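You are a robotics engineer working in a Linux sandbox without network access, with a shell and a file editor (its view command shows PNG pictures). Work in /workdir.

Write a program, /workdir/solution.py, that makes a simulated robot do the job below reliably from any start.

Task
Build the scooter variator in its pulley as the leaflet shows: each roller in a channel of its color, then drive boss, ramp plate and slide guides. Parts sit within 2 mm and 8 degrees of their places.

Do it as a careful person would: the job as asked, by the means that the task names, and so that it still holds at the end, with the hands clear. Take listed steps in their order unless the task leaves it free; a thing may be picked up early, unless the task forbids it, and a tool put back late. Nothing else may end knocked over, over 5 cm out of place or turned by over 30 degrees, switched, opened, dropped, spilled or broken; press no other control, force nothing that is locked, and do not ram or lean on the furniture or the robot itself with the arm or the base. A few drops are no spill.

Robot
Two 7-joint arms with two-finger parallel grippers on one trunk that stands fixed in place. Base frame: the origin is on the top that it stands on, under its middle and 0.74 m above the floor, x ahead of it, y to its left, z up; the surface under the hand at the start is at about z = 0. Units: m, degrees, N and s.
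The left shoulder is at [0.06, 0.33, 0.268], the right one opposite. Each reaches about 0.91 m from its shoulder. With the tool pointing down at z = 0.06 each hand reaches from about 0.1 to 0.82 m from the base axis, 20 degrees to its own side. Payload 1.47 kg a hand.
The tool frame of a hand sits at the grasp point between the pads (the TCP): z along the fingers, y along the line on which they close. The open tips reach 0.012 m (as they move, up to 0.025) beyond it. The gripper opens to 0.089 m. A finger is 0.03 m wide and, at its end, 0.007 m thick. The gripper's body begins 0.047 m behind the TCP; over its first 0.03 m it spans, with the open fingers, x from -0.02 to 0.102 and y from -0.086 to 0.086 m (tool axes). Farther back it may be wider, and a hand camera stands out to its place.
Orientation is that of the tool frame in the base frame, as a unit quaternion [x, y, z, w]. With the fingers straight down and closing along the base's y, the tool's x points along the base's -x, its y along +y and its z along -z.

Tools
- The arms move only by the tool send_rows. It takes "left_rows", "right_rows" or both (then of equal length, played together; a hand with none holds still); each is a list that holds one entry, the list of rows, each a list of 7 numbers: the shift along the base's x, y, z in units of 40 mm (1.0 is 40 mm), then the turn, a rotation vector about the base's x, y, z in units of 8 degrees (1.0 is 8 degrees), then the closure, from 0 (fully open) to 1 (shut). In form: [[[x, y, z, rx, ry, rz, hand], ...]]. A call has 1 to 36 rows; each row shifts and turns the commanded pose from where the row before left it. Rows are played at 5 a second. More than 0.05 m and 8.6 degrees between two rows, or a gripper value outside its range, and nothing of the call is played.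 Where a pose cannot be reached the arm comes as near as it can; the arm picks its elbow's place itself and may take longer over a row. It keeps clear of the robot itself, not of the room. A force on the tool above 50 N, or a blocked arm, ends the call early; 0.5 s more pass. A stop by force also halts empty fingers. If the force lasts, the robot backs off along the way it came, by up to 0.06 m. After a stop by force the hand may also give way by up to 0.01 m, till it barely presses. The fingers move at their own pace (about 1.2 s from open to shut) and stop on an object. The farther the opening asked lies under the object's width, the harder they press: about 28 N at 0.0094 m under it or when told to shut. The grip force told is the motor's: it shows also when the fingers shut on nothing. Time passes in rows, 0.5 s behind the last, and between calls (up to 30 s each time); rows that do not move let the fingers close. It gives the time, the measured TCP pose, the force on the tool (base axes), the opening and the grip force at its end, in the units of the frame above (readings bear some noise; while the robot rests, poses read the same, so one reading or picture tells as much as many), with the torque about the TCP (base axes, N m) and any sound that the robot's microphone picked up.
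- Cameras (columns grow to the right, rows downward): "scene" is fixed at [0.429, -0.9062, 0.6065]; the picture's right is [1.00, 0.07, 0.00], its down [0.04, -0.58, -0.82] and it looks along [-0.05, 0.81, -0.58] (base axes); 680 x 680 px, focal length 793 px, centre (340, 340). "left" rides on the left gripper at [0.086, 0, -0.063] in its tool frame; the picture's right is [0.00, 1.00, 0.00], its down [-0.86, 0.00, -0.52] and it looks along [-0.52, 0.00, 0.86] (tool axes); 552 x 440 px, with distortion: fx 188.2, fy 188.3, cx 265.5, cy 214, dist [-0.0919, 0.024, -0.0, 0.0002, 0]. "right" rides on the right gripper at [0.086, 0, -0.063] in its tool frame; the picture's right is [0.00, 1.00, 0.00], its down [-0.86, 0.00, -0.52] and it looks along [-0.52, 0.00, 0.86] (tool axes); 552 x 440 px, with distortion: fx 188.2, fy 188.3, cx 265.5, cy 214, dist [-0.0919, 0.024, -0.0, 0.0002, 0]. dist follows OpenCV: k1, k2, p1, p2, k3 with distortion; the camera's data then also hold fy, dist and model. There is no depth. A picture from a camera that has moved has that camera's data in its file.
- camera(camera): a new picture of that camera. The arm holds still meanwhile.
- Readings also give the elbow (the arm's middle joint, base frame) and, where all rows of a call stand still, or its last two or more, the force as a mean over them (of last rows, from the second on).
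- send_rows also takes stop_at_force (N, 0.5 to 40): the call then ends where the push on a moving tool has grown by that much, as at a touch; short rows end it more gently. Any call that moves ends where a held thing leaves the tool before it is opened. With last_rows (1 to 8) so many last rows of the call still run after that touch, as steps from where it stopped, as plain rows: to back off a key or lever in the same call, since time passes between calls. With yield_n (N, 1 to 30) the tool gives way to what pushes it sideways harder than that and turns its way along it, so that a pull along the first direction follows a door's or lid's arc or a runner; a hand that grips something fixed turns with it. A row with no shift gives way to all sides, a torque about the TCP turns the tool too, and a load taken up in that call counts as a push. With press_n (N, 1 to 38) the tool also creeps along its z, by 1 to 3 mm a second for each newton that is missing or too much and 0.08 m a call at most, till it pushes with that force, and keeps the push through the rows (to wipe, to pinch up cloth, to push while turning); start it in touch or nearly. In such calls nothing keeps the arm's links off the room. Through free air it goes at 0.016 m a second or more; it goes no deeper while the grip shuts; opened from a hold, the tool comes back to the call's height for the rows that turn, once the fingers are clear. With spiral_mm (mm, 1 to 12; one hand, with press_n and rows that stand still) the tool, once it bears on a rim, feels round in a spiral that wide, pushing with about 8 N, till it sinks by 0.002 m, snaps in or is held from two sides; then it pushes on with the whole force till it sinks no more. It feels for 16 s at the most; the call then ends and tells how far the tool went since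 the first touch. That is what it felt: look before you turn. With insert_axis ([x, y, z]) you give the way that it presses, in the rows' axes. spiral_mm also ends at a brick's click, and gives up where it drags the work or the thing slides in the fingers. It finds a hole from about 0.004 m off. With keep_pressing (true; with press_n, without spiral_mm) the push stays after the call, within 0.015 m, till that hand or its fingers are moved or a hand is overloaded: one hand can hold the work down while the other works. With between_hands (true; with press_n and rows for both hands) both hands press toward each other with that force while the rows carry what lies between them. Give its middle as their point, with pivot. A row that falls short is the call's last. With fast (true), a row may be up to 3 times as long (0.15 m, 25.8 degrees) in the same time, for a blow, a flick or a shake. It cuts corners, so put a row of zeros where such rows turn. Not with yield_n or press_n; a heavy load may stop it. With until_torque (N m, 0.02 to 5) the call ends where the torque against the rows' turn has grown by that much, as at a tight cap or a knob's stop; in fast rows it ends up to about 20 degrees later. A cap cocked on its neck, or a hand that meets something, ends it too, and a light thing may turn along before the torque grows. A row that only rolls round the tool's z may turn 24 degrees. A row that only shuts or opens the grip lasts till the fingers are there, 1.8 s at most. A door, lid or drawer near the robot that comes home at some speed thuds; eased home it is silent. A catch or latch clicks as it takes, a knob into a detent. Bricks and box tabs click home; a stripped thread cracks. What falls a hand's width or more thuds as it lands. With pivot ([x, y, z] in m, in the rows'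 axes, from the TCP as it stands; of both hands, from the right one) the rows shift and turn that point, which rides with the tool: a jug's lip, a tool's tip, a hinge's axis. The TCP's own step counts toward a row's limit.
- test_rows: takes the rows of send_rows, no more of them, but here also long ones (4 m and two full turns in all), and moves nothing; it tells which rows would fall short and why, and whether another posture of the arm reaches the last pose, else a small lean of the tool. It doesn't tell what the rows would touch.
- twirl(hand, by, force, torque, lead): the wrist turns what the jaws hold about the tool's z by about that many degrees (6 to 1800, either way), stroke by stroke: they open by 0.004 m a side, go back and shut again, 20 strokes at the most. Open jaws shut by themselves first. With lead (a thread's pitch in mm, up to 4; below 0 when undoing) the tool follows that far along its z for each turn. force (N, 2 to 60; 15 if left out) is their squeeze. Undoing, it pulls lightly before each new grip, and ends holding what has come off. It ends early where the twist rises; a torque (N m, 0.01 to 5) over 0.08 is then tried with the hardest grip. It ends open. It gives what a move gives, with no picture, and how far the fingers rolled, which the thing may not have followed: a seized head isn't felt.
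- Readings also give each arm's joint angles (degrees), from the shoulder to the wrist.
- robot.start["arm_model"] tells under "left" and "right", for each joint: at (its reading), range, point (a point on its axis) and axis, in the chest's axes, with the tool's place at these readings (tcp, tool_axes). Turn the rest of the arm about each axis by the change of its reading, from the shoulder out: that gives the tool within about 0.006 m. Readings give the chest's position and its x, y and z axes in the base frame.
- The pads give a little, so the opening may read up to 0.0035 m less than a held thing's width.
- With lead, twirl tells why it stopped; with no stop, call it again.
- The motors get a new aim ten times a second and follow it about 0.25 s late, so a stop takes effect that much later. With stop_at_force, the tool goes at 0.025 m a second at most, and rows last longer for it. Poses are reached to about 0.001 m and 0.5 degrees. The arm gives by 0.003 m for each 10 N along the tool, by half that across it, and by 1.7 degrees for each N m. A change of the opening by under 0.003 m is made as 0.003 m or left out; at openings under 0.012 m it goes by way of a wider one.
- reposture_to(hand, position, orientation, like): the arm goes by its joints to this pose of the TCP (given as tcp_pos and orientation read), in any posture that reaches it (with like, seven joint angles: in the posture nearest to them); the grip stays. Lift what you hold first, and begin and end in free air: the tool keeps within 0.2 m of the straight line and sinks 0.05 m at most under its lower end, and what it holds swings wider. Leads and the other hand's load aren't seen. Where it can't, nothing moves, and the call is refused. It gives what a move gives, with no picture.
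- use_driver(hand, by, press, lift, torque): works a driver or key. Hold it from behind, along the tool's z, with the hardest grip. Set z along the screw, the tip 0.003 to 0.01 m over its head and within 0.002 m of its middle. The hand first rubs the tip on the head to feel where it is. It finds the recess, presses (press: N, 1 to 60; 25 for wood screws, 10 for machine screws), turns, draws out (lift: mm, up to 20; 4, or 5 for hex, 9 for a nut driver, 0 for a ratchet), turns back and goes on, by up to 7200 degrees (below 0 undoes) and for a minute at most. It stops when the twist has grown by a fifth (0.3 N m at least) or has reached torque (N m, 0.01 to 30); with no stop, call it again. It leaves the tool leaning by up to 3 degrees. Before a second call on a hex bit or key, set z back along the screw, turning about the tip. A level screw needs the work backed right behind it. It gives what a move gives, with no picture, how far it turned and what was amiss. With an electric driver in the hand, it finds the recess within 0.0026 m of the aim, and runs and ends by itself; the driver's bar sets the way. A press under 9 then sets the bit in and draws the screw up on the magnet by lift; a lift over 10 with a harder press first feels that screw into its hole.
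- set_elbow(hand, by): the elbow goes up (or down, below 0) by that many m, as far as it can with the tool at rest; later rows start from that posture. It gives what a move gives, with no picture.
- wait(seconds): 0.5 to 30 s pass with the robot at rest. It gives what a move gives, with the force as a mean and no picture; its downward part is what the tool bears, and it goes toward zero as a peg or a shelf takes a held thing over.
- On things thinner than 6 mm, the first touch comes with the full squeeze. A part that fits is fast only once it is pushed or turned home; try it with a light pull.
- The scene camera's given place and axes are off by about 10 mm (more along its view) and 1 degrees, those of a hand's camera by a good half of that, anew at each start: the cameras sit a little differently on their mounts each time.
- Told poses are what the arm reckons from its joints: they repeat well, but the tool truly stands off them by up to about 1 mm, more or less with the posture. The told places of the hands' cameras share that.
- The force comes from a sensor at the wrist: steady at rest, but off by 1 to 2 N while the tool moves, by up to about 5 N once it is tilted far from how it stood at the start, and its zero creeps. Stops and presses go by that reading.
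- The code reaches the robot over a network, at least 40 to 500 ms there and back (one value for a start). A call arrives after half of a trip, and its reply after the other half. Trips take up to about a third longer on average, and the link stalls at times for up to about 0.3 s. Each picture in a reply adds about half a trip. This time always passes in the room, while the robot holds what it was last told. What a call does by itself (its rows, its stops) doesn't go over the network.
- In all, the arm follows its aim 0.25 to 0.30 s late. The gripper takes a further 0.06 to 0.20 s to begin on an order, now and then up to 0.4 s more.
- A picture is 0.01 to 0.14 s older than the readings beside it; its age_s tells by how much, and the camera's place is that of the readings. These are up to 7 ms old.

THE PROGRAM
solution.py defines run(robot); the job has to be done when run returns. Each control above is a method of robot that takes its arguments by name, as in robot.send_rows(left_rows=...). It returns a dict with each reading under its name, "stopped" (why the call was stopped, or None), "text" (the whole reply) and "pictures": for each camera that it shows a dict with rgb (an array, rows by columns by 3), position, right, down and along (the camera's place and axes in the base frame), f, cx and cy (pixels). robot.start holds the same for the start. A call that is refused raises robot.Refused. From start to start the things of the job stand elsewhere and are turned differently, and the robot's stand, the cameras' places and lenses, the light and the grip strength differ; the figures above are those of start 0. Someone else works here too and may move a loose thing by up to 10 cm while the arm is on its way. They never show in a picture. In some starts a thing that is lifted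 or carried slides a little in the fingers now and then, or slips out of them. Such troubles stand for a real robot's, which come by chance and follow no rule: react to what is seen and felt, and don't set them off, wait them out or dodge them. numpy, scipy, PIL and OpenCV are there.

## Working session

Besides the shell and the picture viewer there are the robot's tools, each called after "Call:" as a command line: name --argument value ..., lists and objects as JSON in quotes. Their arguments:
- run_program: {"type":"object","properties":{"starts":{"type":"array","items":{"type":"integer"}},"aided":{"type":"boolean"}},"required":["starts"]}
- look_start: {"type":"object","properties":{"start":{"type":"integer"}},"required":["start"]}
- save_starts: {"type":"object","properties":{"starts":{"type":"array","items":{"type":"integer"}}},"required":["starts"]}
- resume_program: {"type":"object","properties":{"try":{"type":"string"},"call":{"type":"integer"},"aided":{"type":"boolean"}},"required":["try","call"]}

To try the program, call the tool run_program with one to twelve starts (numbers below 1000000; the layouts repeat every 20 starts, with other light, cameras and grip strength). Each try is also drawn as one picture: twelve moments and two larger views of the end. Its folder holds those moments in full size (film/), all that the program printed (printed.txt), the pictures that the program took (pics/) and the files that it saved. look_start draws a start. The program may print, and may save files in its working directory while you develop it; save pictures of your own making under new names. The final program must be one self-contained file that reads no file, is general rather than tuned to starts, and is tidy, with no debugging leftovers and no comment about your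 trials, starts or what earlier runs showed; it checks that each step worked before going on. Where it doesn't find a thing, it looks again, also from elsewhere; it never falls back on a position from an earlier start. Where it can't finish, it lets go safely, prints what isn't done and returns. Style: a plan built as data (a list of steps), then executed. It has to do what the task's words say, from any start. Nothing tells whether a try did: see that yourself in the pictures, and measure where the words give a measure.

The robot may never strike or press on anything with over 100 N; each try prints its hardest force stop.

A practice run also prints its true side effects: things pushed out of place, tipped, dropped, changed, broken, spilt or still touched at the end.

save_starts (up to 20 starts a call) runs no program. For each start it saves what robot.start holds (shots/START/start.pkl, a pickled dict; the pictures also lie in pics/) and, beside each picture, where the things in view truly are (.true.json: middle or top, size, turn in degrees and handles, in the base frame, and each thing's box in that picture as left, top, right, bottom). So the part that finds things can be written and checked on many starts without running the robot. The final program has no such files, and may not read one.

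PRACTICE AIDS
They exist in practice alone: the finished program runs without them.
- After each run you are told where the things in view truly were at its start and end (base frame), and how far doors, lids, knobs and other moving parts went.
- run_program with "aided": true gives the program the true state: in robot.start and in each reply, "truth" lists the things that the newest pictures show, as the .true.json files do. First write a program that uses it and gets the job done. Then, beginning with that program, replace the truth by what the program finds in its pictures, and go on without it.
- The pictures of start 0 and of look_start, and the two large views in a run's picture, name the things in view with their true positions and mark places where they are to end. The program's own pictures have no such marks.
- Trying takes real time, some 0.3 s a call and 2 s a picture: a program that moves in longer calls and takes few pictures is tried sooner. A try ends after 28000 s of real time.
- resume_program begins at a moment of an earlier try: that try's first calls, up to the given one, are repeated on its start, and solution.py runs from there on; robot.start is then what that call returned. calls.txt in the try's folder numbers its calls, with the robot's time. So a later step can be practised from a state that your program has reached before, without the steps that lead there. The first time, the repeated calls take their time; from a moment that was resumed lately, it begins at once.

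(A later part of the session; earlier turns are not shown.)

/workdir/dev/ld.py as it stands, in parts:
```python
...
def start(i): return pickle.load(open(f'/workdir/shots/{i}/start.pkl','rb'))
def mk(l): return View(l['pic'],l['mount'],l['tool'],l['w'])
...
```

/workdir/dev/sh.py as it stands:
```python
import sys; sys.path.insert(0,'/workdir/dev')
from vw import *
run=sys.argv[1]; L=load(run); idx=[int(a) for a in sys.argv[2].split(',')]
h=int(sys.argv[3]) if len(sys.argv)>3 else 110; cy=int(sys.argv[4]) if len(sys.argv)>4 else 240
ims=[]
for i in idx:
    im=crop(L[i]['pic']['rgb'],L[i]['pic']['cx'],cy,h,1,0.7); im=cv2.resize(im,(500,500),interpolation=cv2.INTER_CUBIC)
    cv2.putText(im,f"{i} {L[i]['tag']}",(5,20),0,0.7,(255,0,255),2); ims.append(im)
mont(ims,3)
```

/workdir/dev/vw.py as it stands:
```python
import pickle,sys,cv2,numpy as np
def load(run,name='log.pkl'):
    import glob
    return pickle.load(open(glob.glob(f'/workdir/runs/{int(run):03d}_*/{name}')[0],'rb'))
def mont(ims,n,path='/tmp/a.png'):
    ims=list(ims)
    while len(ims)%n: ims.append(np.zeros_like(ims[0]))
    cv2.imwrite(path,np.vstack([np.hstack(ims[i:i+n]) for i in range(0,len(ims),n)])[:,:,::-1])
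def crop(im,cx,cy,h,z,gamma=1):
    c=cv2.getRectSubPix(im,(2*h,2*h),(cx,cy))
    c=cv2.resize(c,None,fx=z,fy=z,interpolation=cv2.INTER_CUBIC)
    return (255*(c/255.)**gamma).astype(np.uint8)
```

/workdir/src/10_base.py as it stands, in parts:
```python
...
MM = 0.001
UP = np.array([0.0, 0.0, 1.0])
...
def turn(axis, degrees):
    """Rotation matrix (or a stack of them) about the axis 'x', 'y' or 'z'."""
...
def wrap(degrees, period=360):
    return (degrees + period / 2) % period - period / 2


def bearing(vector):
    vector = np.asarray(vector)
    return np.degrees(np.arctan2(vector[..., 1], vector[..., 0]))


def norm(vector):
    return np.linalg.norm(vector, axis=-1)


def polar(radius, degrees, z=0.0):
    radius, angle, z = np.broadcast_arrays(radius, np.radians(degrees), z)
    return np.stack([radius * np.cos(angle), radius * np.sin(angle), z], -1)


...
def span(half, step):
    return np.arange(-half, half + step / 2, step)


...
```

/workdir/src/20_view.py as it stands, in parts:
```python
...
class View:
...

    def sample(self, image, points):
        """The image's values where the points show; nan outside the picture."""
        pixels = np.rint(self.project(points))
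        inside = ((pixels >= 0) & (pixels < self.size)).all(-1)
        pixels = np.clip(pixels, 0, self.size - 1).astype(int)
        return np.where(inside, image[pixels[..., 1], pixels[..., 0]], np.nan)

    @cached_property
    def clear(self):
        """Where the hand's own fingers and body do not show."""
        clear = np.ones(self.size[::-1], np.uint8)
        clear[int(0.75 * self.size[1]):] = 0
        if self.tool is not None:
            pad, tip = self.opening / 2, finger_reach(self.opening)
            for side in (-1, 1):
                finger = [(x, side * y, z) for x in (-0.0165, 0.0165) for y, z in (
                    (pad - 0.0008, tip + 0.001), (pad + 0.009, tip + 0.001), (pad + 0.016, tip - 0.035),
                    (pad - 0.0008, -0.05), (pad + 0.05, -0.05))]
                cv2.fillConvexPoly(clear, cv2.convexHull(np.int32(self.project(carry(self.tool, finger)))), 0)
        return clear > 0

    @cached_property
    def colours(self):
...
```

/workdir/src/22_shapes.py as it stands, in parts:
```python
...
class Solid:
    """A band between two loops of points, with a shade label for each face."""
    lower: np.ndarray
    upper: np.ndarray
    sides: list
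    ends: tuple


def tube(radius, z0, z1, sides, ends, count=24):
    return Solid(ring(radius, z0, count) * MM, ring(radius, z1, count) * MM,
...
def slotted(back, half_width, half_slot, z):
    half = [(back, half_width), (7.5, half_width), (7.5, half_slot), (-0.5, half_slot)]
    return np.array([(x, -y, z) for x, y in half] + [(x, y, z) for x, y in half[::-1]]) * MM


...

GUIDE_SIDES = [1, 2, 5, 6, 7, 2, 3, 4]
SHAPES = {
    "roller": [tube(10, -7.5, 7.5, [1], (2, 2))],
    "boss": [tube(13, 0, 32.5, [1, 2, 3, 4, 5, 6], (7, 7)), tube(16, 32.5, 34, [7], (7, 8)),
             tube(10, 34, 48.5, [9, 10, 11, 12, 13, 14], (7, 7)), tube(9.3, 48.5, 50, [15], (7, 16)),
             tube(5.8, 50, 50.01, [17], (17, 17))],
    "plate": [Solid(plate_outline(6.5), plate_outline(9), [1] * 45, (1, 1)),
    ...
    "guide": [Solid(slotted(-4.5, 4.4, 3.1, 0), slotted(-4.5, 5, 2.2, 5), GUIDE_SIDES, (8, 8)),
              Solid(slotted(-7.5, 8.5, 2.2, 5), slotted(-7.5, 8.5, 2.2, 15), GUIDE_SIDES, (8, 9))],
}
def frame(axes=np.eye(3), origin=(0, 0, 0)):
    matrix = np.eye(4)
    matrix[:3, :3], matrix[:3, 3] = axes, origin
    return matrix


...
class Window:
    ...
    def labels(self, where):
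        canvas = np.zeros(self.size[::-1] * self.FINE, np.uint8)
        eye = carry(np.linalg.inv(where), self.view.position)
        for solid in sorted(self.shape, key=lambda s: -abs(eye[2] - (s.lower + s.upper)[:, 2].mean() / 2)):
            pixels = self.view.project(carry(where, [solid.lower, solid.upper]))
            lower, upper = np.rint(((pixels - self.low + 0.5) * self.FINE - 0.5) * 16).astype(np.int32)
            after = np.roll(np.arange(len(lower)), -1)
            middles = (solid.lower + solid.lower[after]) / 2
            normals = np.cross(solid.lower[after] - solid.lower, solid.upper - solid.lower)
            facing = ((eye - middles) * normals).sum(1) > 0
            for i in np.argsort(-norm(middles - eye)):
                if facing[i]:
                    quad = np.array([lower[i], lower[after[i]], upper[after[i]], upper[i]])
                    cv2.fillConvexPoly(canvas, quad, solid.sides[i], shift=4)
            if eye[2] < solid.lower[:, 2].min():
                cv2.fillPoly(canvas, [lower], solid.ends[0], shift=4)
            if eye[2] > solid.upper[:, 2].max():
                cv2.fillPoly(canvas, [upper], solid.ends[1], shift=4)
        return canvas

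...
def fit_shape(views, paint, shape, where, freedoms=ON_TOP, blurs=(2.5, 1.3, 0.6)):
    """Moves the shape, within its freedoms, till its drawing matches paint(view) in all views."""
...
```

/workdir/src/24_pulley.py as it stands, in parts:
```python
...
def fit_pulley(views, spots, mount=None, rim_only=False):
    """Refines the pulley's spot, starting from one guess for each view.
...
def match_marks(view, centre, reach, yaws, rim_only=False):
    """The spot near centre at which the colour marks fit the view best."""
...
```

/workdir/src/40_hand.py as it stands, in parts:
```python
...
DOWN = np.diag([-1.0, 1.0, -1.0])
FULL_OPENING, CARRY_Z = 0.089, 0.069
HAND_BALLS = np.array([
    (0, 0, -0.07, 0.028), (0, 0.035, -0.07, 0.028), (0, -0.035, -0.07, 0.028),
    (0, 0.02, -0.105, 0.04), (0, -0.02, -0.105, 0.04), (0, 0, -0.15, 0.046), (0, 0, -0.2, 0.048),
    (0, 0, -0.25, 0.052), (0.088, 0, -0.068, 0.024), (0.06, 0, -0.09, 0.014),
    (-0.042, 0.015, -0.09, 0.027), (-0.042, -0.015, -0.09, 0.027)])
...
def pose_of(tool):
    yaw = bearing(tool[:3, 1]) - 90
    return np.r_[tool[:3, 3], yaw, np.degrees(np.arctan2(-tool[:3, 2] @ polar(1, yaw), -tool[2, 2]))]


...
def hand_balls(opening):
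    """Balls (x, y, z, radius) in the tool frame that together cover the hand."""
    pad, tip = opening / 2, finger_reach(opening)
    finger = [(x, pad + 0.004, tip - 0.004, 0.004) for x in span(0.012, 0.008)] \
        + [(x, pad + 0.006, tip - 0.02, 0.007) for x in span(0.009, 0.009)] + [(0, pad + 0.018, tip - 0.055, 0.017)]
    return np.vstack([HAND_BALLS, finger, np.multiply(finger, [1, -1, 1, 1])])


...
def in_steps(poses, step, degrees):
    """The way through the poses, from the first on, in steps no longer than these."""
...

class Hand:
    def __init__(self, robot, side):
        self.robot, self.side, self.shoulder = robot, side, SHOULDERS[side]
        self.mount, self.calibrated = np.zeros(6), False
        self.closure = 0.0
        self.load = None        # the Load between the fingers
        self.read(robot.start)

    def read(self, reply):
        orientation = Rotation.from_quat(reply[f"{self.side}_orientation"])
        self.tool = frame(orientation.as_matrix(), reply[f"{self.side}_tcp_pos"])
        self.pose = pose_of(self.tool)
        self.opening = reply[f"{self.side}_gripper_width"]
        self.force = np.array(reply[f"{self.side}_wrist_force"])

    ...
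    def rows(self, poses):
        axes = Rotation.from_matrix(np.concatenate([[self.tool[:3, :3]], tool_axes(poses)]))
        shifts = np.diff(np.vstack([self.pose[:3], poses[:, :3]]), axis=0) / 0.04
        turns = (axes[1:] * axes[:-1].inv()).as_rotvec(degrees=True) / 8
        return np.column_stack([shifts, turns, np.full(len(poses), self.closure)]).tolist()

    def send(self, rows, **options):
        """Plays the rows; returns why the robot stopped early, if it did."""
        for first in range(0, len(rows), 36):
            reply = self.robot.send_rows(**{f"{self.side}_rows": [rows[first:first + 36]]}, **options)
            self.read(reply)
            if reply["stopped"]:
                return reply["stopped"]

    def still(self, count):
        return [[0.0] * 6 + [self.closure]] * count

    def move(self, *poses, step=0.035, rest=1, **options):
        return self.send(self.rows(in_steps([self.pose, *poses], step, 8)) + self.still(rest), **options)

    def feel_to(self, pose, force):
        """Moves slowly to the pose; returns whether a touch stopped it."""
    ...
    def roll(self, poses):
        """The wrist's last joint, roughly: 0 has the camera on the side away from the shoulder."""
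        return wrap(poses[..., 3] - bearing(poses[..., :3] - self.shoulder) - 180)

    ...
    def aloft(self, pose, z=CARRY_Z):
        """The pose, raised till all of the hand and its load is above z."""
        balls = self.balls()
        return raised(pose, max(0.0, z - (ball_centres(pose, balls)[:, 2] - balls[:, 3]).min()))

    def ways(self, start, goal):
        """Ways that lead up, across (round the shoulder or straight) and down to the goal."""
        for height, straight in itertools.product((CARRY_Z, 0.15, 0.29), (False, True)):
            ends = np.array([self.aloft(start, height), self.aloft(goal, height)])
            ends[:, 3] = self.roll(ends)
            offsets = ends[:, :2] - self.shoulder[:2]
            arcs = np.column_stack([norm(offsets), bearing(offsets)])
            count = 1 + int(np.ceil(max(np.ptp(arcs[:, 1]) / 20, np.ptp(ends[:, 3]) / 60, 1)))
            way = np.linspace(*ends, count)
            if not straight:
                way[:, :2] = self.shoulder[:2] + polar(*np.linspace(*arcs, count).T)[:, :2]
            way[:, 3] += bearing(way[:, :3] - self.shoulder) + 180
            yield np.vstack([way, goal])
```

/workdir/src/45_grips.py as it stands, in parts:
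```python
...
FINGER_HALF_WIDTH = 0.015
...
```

```bash
cd /workdir; cat > /tmp/t6.py <<'E'
exec(open('/workdir/dev/ld.py').read())
L=load(11)
for i in (7,11,15,19,23,27):
    l=L[i]; v=mk(l); P=l['pulley']
    sp,f=match_marks(v,P,.004,P[2]+span(6,3)); sp,_,n=fit_pulley([v],[sp])
    print(i,pose_of(l['tool']).round(4),(sp*[1000,1000,1,1000]).round(2),n)
    v=mk(L[i+1]); sp,f=match_marks(v,P,.004,P[2]+span(6,3)); sp,_,n=fit_pulley([v],[sp]); print('     after',(sp*[1000,1000,1,1000]).round(2),n)
E
python3 /tmp/t6.py; python3 dev/sh.py 11 7,15,23,8,16,24 150 290
```

```text
7 [   0.3373    0.1673    0.105  -149.9822    0.1107] [305.39 149.65  29.83  -0.35] 63.0
     after [305.91 150.16  31.53   0.01] 87.0
11 [   0.2747    0.1683    0.1049 -209.9068   -0.1919] [306.07 150.13  31.59  -0.33] 113.0
     after [305.63 149.99  33.29  -0.28] 117.0
15 [   0.3066    0.1145    0.1049 -268.2168    0.1671] [305.49 150.37  33.26  -0.55] 63.0
     after [305.64 148.92  36.64  -0.17] 89.0
19 [   0.3028    0.187     0.1035 -267.0007    0.1494] [305.67 148.87  36.64  -0.69] 107.0
     after [305.9  149.79  33.37  -0.4 ] 110.0
23 [ 0.2763  0.127   0.1045 36.8333  0.145 ] [306.58 149.85  33.34  -0.54] 58.0
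     after [306.12 150.07  33.39  -0.11] 77.0
27 [   0.3387    0.1339    0.1059 -206.4877   -0.0525] [305.62 150.4   33.27  -0.53] 55.0
     after [305.58 150.12  32.94  -0.09] 75.0
```

View /tmp/a.png

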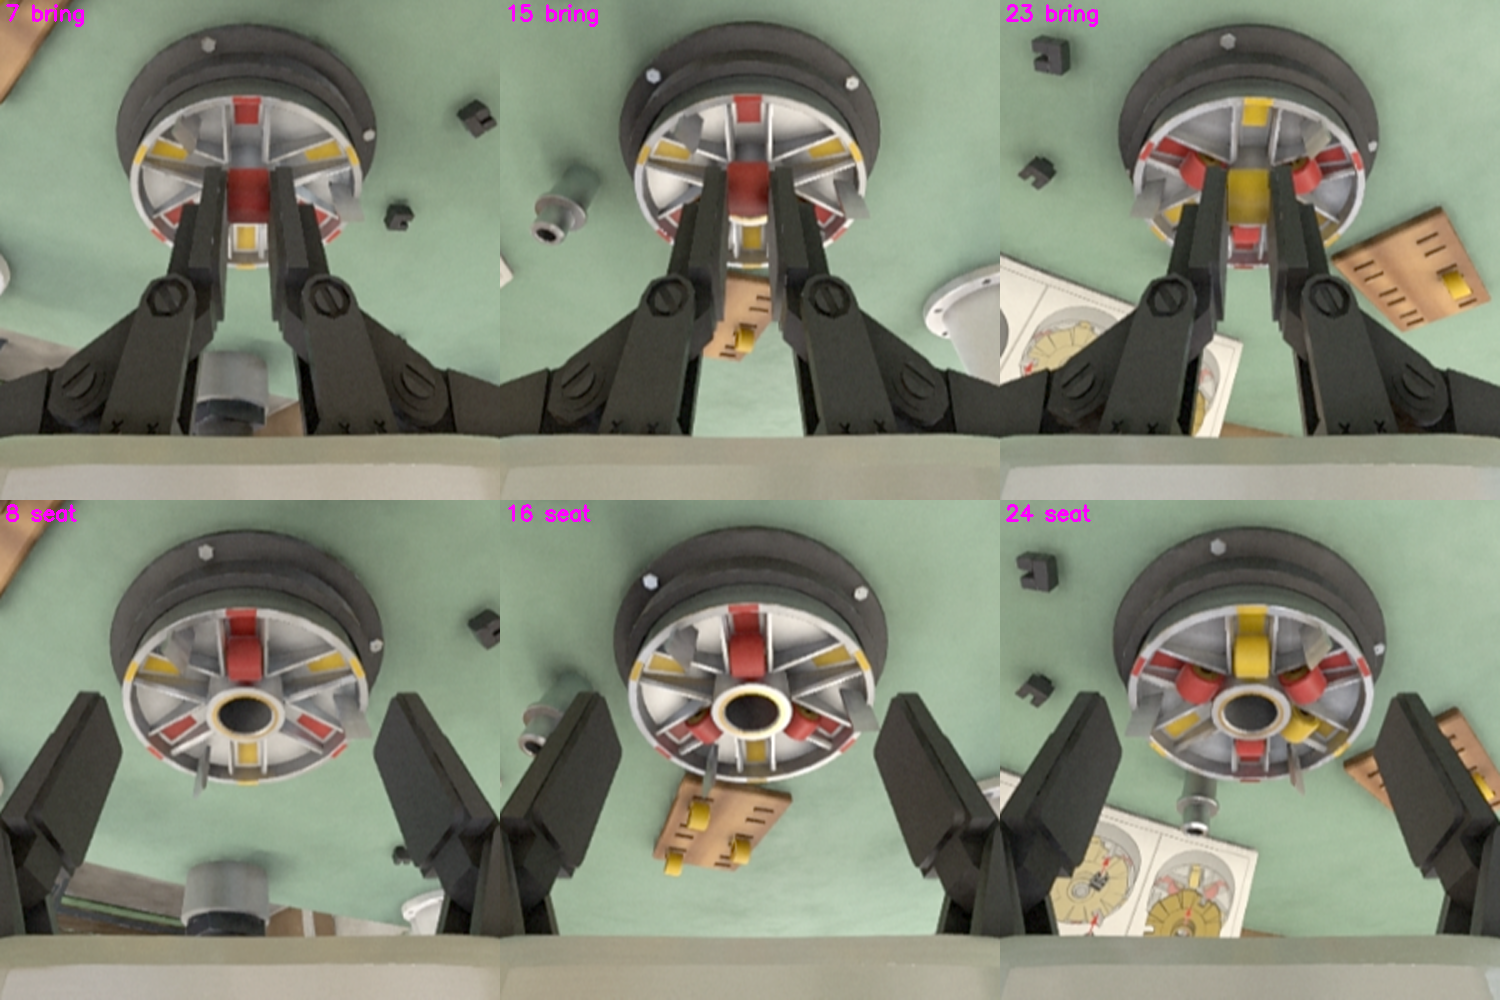

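```bash
cd /workdir; python3 - <<'E'
p='src/22_shapes.py'
s=open(p).read()
s=s.replace('''    ends: tuple

''','''    ends: tuple
    hollow: bool = False    # a gap with a shade of its own, which hides nothing

''',1)
s=s.replace('''(7.5, half_slot), (-0.5, half_slot)]''','''(7.5, half_slot), (-1.5, half_slot)]''')
s=s.replace('''GUIDE_SIDES = [''','''SLOT = np.array([(-1.5, -2.3, 0), (7.5, -2.3, 0), (7.5, 2.3, 0), (-1.5, 2.3, 0)]) * MM
GUIDE_SIDES = [''')
s=s.replace('''GUIDE_SIDES, (8, 9))],''','''GUIDE_SIDES, (8, 9)),
              Solid(SLOT, SLOT + 0.015 * UP, [10] * 4, (10, 10), hollow=True)],''')
s=s.replace('''key=lambda s: -abs(eye[2] - (s.lower + s.upper)[:, 2].mean() / 2)):''','''key=lambda s: (not s.hollow, -abs(eye[2] - (s.lower + s.upper)[:, 2].mean() / 2))):''')
open(p,'w').write(s)
E
cat > /tmp/t7.py <<'E'
exec(open('/workdir/dev/ld.py').read())
L=load(11)
def chroma(v):
    c=cv2.GaussianBlur(v.colours,(0,0),0.5)+0.15
    return np.dstack([np.log(c[...,1]/np.sqrt(c[...,0]*c[...,2]))*4,np.log(c.mean(-1))*0.6]).astype(np.float32)
def rb(v): 
    c=v.colours; return np.dstack([(c[...,1]-(c[...,0]+c[...,2])/2)*4,c.mean(-1)*.7]).astype(np.float32)
P={'col':lambda v:v.colours,'chroma':chroma,'rb':rb}
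for i,c,y in ((41,(.4,.046),-16),(42,(.4,.046),-16),(50,(.314,.027),-66),(51,(.314,.027),-66),(62,(.162,-.129),-151),(63,(.162,-.129),-151)):
    v=mk(L[i])
    for n,p in P.items():
        r=[fit_shape([v],p,SHAPES['guide'],frame(turn('z',y+d),[*c,0])) for d in (0,90,180,270)]
        print(i,n,(r[0].where[:2,3]*1000).round(2),bearing(r[0].where[:3,0]).round(1),[round(float(f.misfit),3) for f in r])
E
python3 /tmp/t7.py
```

```text
41 col [400.19  45.75] -15.2 [0.17, 0.344, 0.275, 0.344]
41 chroma [400.12  45.86] -15.4 [0.085, 0.276, 0.16, 0.294]
41 rb [400.16  45.77] -15.2 [0.079, 0.232, 0.1, 0.229]
42 col [401.06  45.85] -15.5 [0.194, 0.282, 0.283, 0.293]
42 chroma [400.86  45.91] -15.8 [0.117, 0.191, 0.202, 0.203]
42 rb [401.08  45.87] -15.5 [0.144, 0.173, 0.195, 0.182]
50 col [314.21  26.9 ] -66.4 [0.122, 0.278, 0.192, 0.288]
50 chroma [314.19  26.9 ] -66.8 [0.086, 0.277, 0.17, 0.282]
50 rb [314.22  26.91] -66.3 [0.06, 0.23, 0.082, 0.226]
51 col [315.05  26.34] -66.4 [0.119, 0.344, 0.328, 0.357]
51 chroma [314.97  26.45] -65.8 [0.088, 0.258, 0.25, 0.263]
51 rb [315.17  26.22] -65.7 [0.078, 0.19, 0.176, 0.196]
62 col [ 162.55 -129.35] -150.5 [0.165, 0.309, 0.177, 0.309]
62 chroma [ 162.32 -129.32] -151.5 [0.106, 0.311, 0.176, 0.316]
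62 rb [ 162.36 -129.33] -151.0 [0.072, 0.259, 0.099, 0.257]
63 col [ 161.77 -130.11] -151.9 [0.106, 0.269, 0.218, 0.274]
63 chroma [ 161.65 -129.96] -150.2 [0.084, 0.227, 0.177, 0.235]
63 rb [ 161.66 -129.93] -149.7 [0.068, 0.167, 0.113, 0.169]
```

```bash
cd /workdir; python3 - <<'E'
p='src/20_view.py'
s=open(p).read()
s=s.replace('''    @cached_property
    def looks(self):''','''    @cached_property
    def tints(self):
        """Greenness and, weakly, brightness: an image that shadows change little."""
        logs = np.log(cv2.GaussianBlur(self.colours, (0, 0), 0.5) + 0.15)
        return logs @ np.float32([[-2, 0.2], [4, 0.2], [-2, 0.2]])

    @cached_property
    def looks(self):''')
open(p,'w').write(s)

p='src/40_hand.py'
s=open(p).read()
old=s[s.index('    finger = [(x, pad + 0.004'):s.index('    return np.vstack([HAND_BALLS, finger')]
s=s.replace(old,'''    finger = [(x, pad + radius, tip - back, radius)
              for radius, back, count in ((0.0035, 0.003, 6), (0.0045, 0.011, 5), (0.007, 0.019, 3), (0.008, 0.032, 2))
              for x in np.linspace(-1, 1, count) * (FINGER_HALF_WIDTH - radius)] + [(0, pad + 0.018, tip - 0.055, 0.017)]
''')
s=s.replace('FULL_OPENING, CARRY_Z = 0.089, 0.069','FULL_OPENING, FINGER_HALF_WIDTH, CARRY_Z = 0.089, 0.015, 0.071')
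s=s.replace('''    return np.r_[tool[:3, 3], yaw,''','''    return np.r_[tool[:3, 3], wrap(yaw),''')
old=s[s.index('    def ways(self'):]
s=s.replace(old,'''    def ways(self, start, goal, gate=None):
        """Ways that lead up, across and down to the goal: round the shoulder, or straight.

        With a gate (centre, radius), the first ones stay outside that circle for as long as they can."""
        for height in (CARRY_Z, 0.15, 0.29):
            ends = np.array([self.aloft(start, height), self.aloft(goal, height)])
            tracks = [arc(self.shoulder[:2], *ends[:, :2]), np.linspace(*ends[:, :2], 5)]
            if gate and height == CARRY_Z:
                centre, radius = gate
                entry = centre + polar(radius, bearing(goal[:2] - centre))[:2]
                tracks = [np.vstack([arc(centre, start[:2], entry, longer, radius), goal[:2]])
                          for longer in (False, True)] + tracks
            ends[:, 3] = self.roll(ends)
            for track in tracks:
                lengths = np.r_[0, np.cumsum(norm(np.diff(track, axis=0)) + 1e-6)]
                way = ends[0] + (ends[1] - ends[0]) * lengths[:, None] / lengths[-1]
                way[:, :2] = track
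                way[:, 3] += bearing(way[:, :3] - self.shoulder) + 180
                yield np.vstack([way, goal])


''')
s=s.replace('''class Hand:''','''def arc(centre, start, end, longer=False, least=0.0):
    """Points from start to end that wind round the centre, outside the least radius between the ends."""
    offsets = np.array([start, end]) - centre
    first, sweep = bearing(offsets[0]), wrap(bearing(offsets[1]) - bearing(offsets[0]))
    sweep -= longer * np.copysign(360, sweep)
    share = np.linspace(0, 1, max(5, int(abs(sweep) / 25) + 2))
    radii = norm(offsets[0]) * (1 - share) + norm(offsets[1]) * share
    radii[1:-1] = radii[1:-1].clip(least)
    return centre + polar(radii, first + sweep * share)[:, :2]


class Hand:''')
s=s.replace('''    def move(self, *poses, step=0.035, rest=1, **options):
        return self.send(self.rows(in_steps([self.pose, *poses], step, 8)) + self.still(rest), **options)
''','''    def move(self, *poses, step=0.035, rest=1, **options):
        step = step if self.load is None else min(step, 0.02)
        return self.send(self.rows(in_steps([self.pose, *poses], step, 8)) + self.still(rest), **options)
''')
open(p,'w').write(s)
E
grep -n -i "stopp" -r runs/006_start0/printed.txt runs/004_start0/printed.txt | cut -c1-420 | head
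```

```text
runs/004_start0/printed.txt:30:go [ 0.3858 -0.1802  0.1067] err [-4.9 -0.5 -6.9] 0.83 q [-90.7, -26.8, 116.1, 122.9, 13.1, 75.4, 149.6] f [0.2 0.1 0.2] stopped in row 2 (right hand): the held thing left the tool; the commanded pose is now the measured one []
runs/004_start0/printed.txt:45:go [ 0.357  -0.1713  0.027 ] err [ 0.6  6.9 27.3] 8.68 q [-65.0, -39.6, 109.0, 134.9, 12.4, 57.9, 121.0] f [-0.5  0.8  2.6] stopped in row 2 (right hand): the force on the tool passed its limit at 50 N (the readings are from after the stop); the commanded pose is now the measured one []
```

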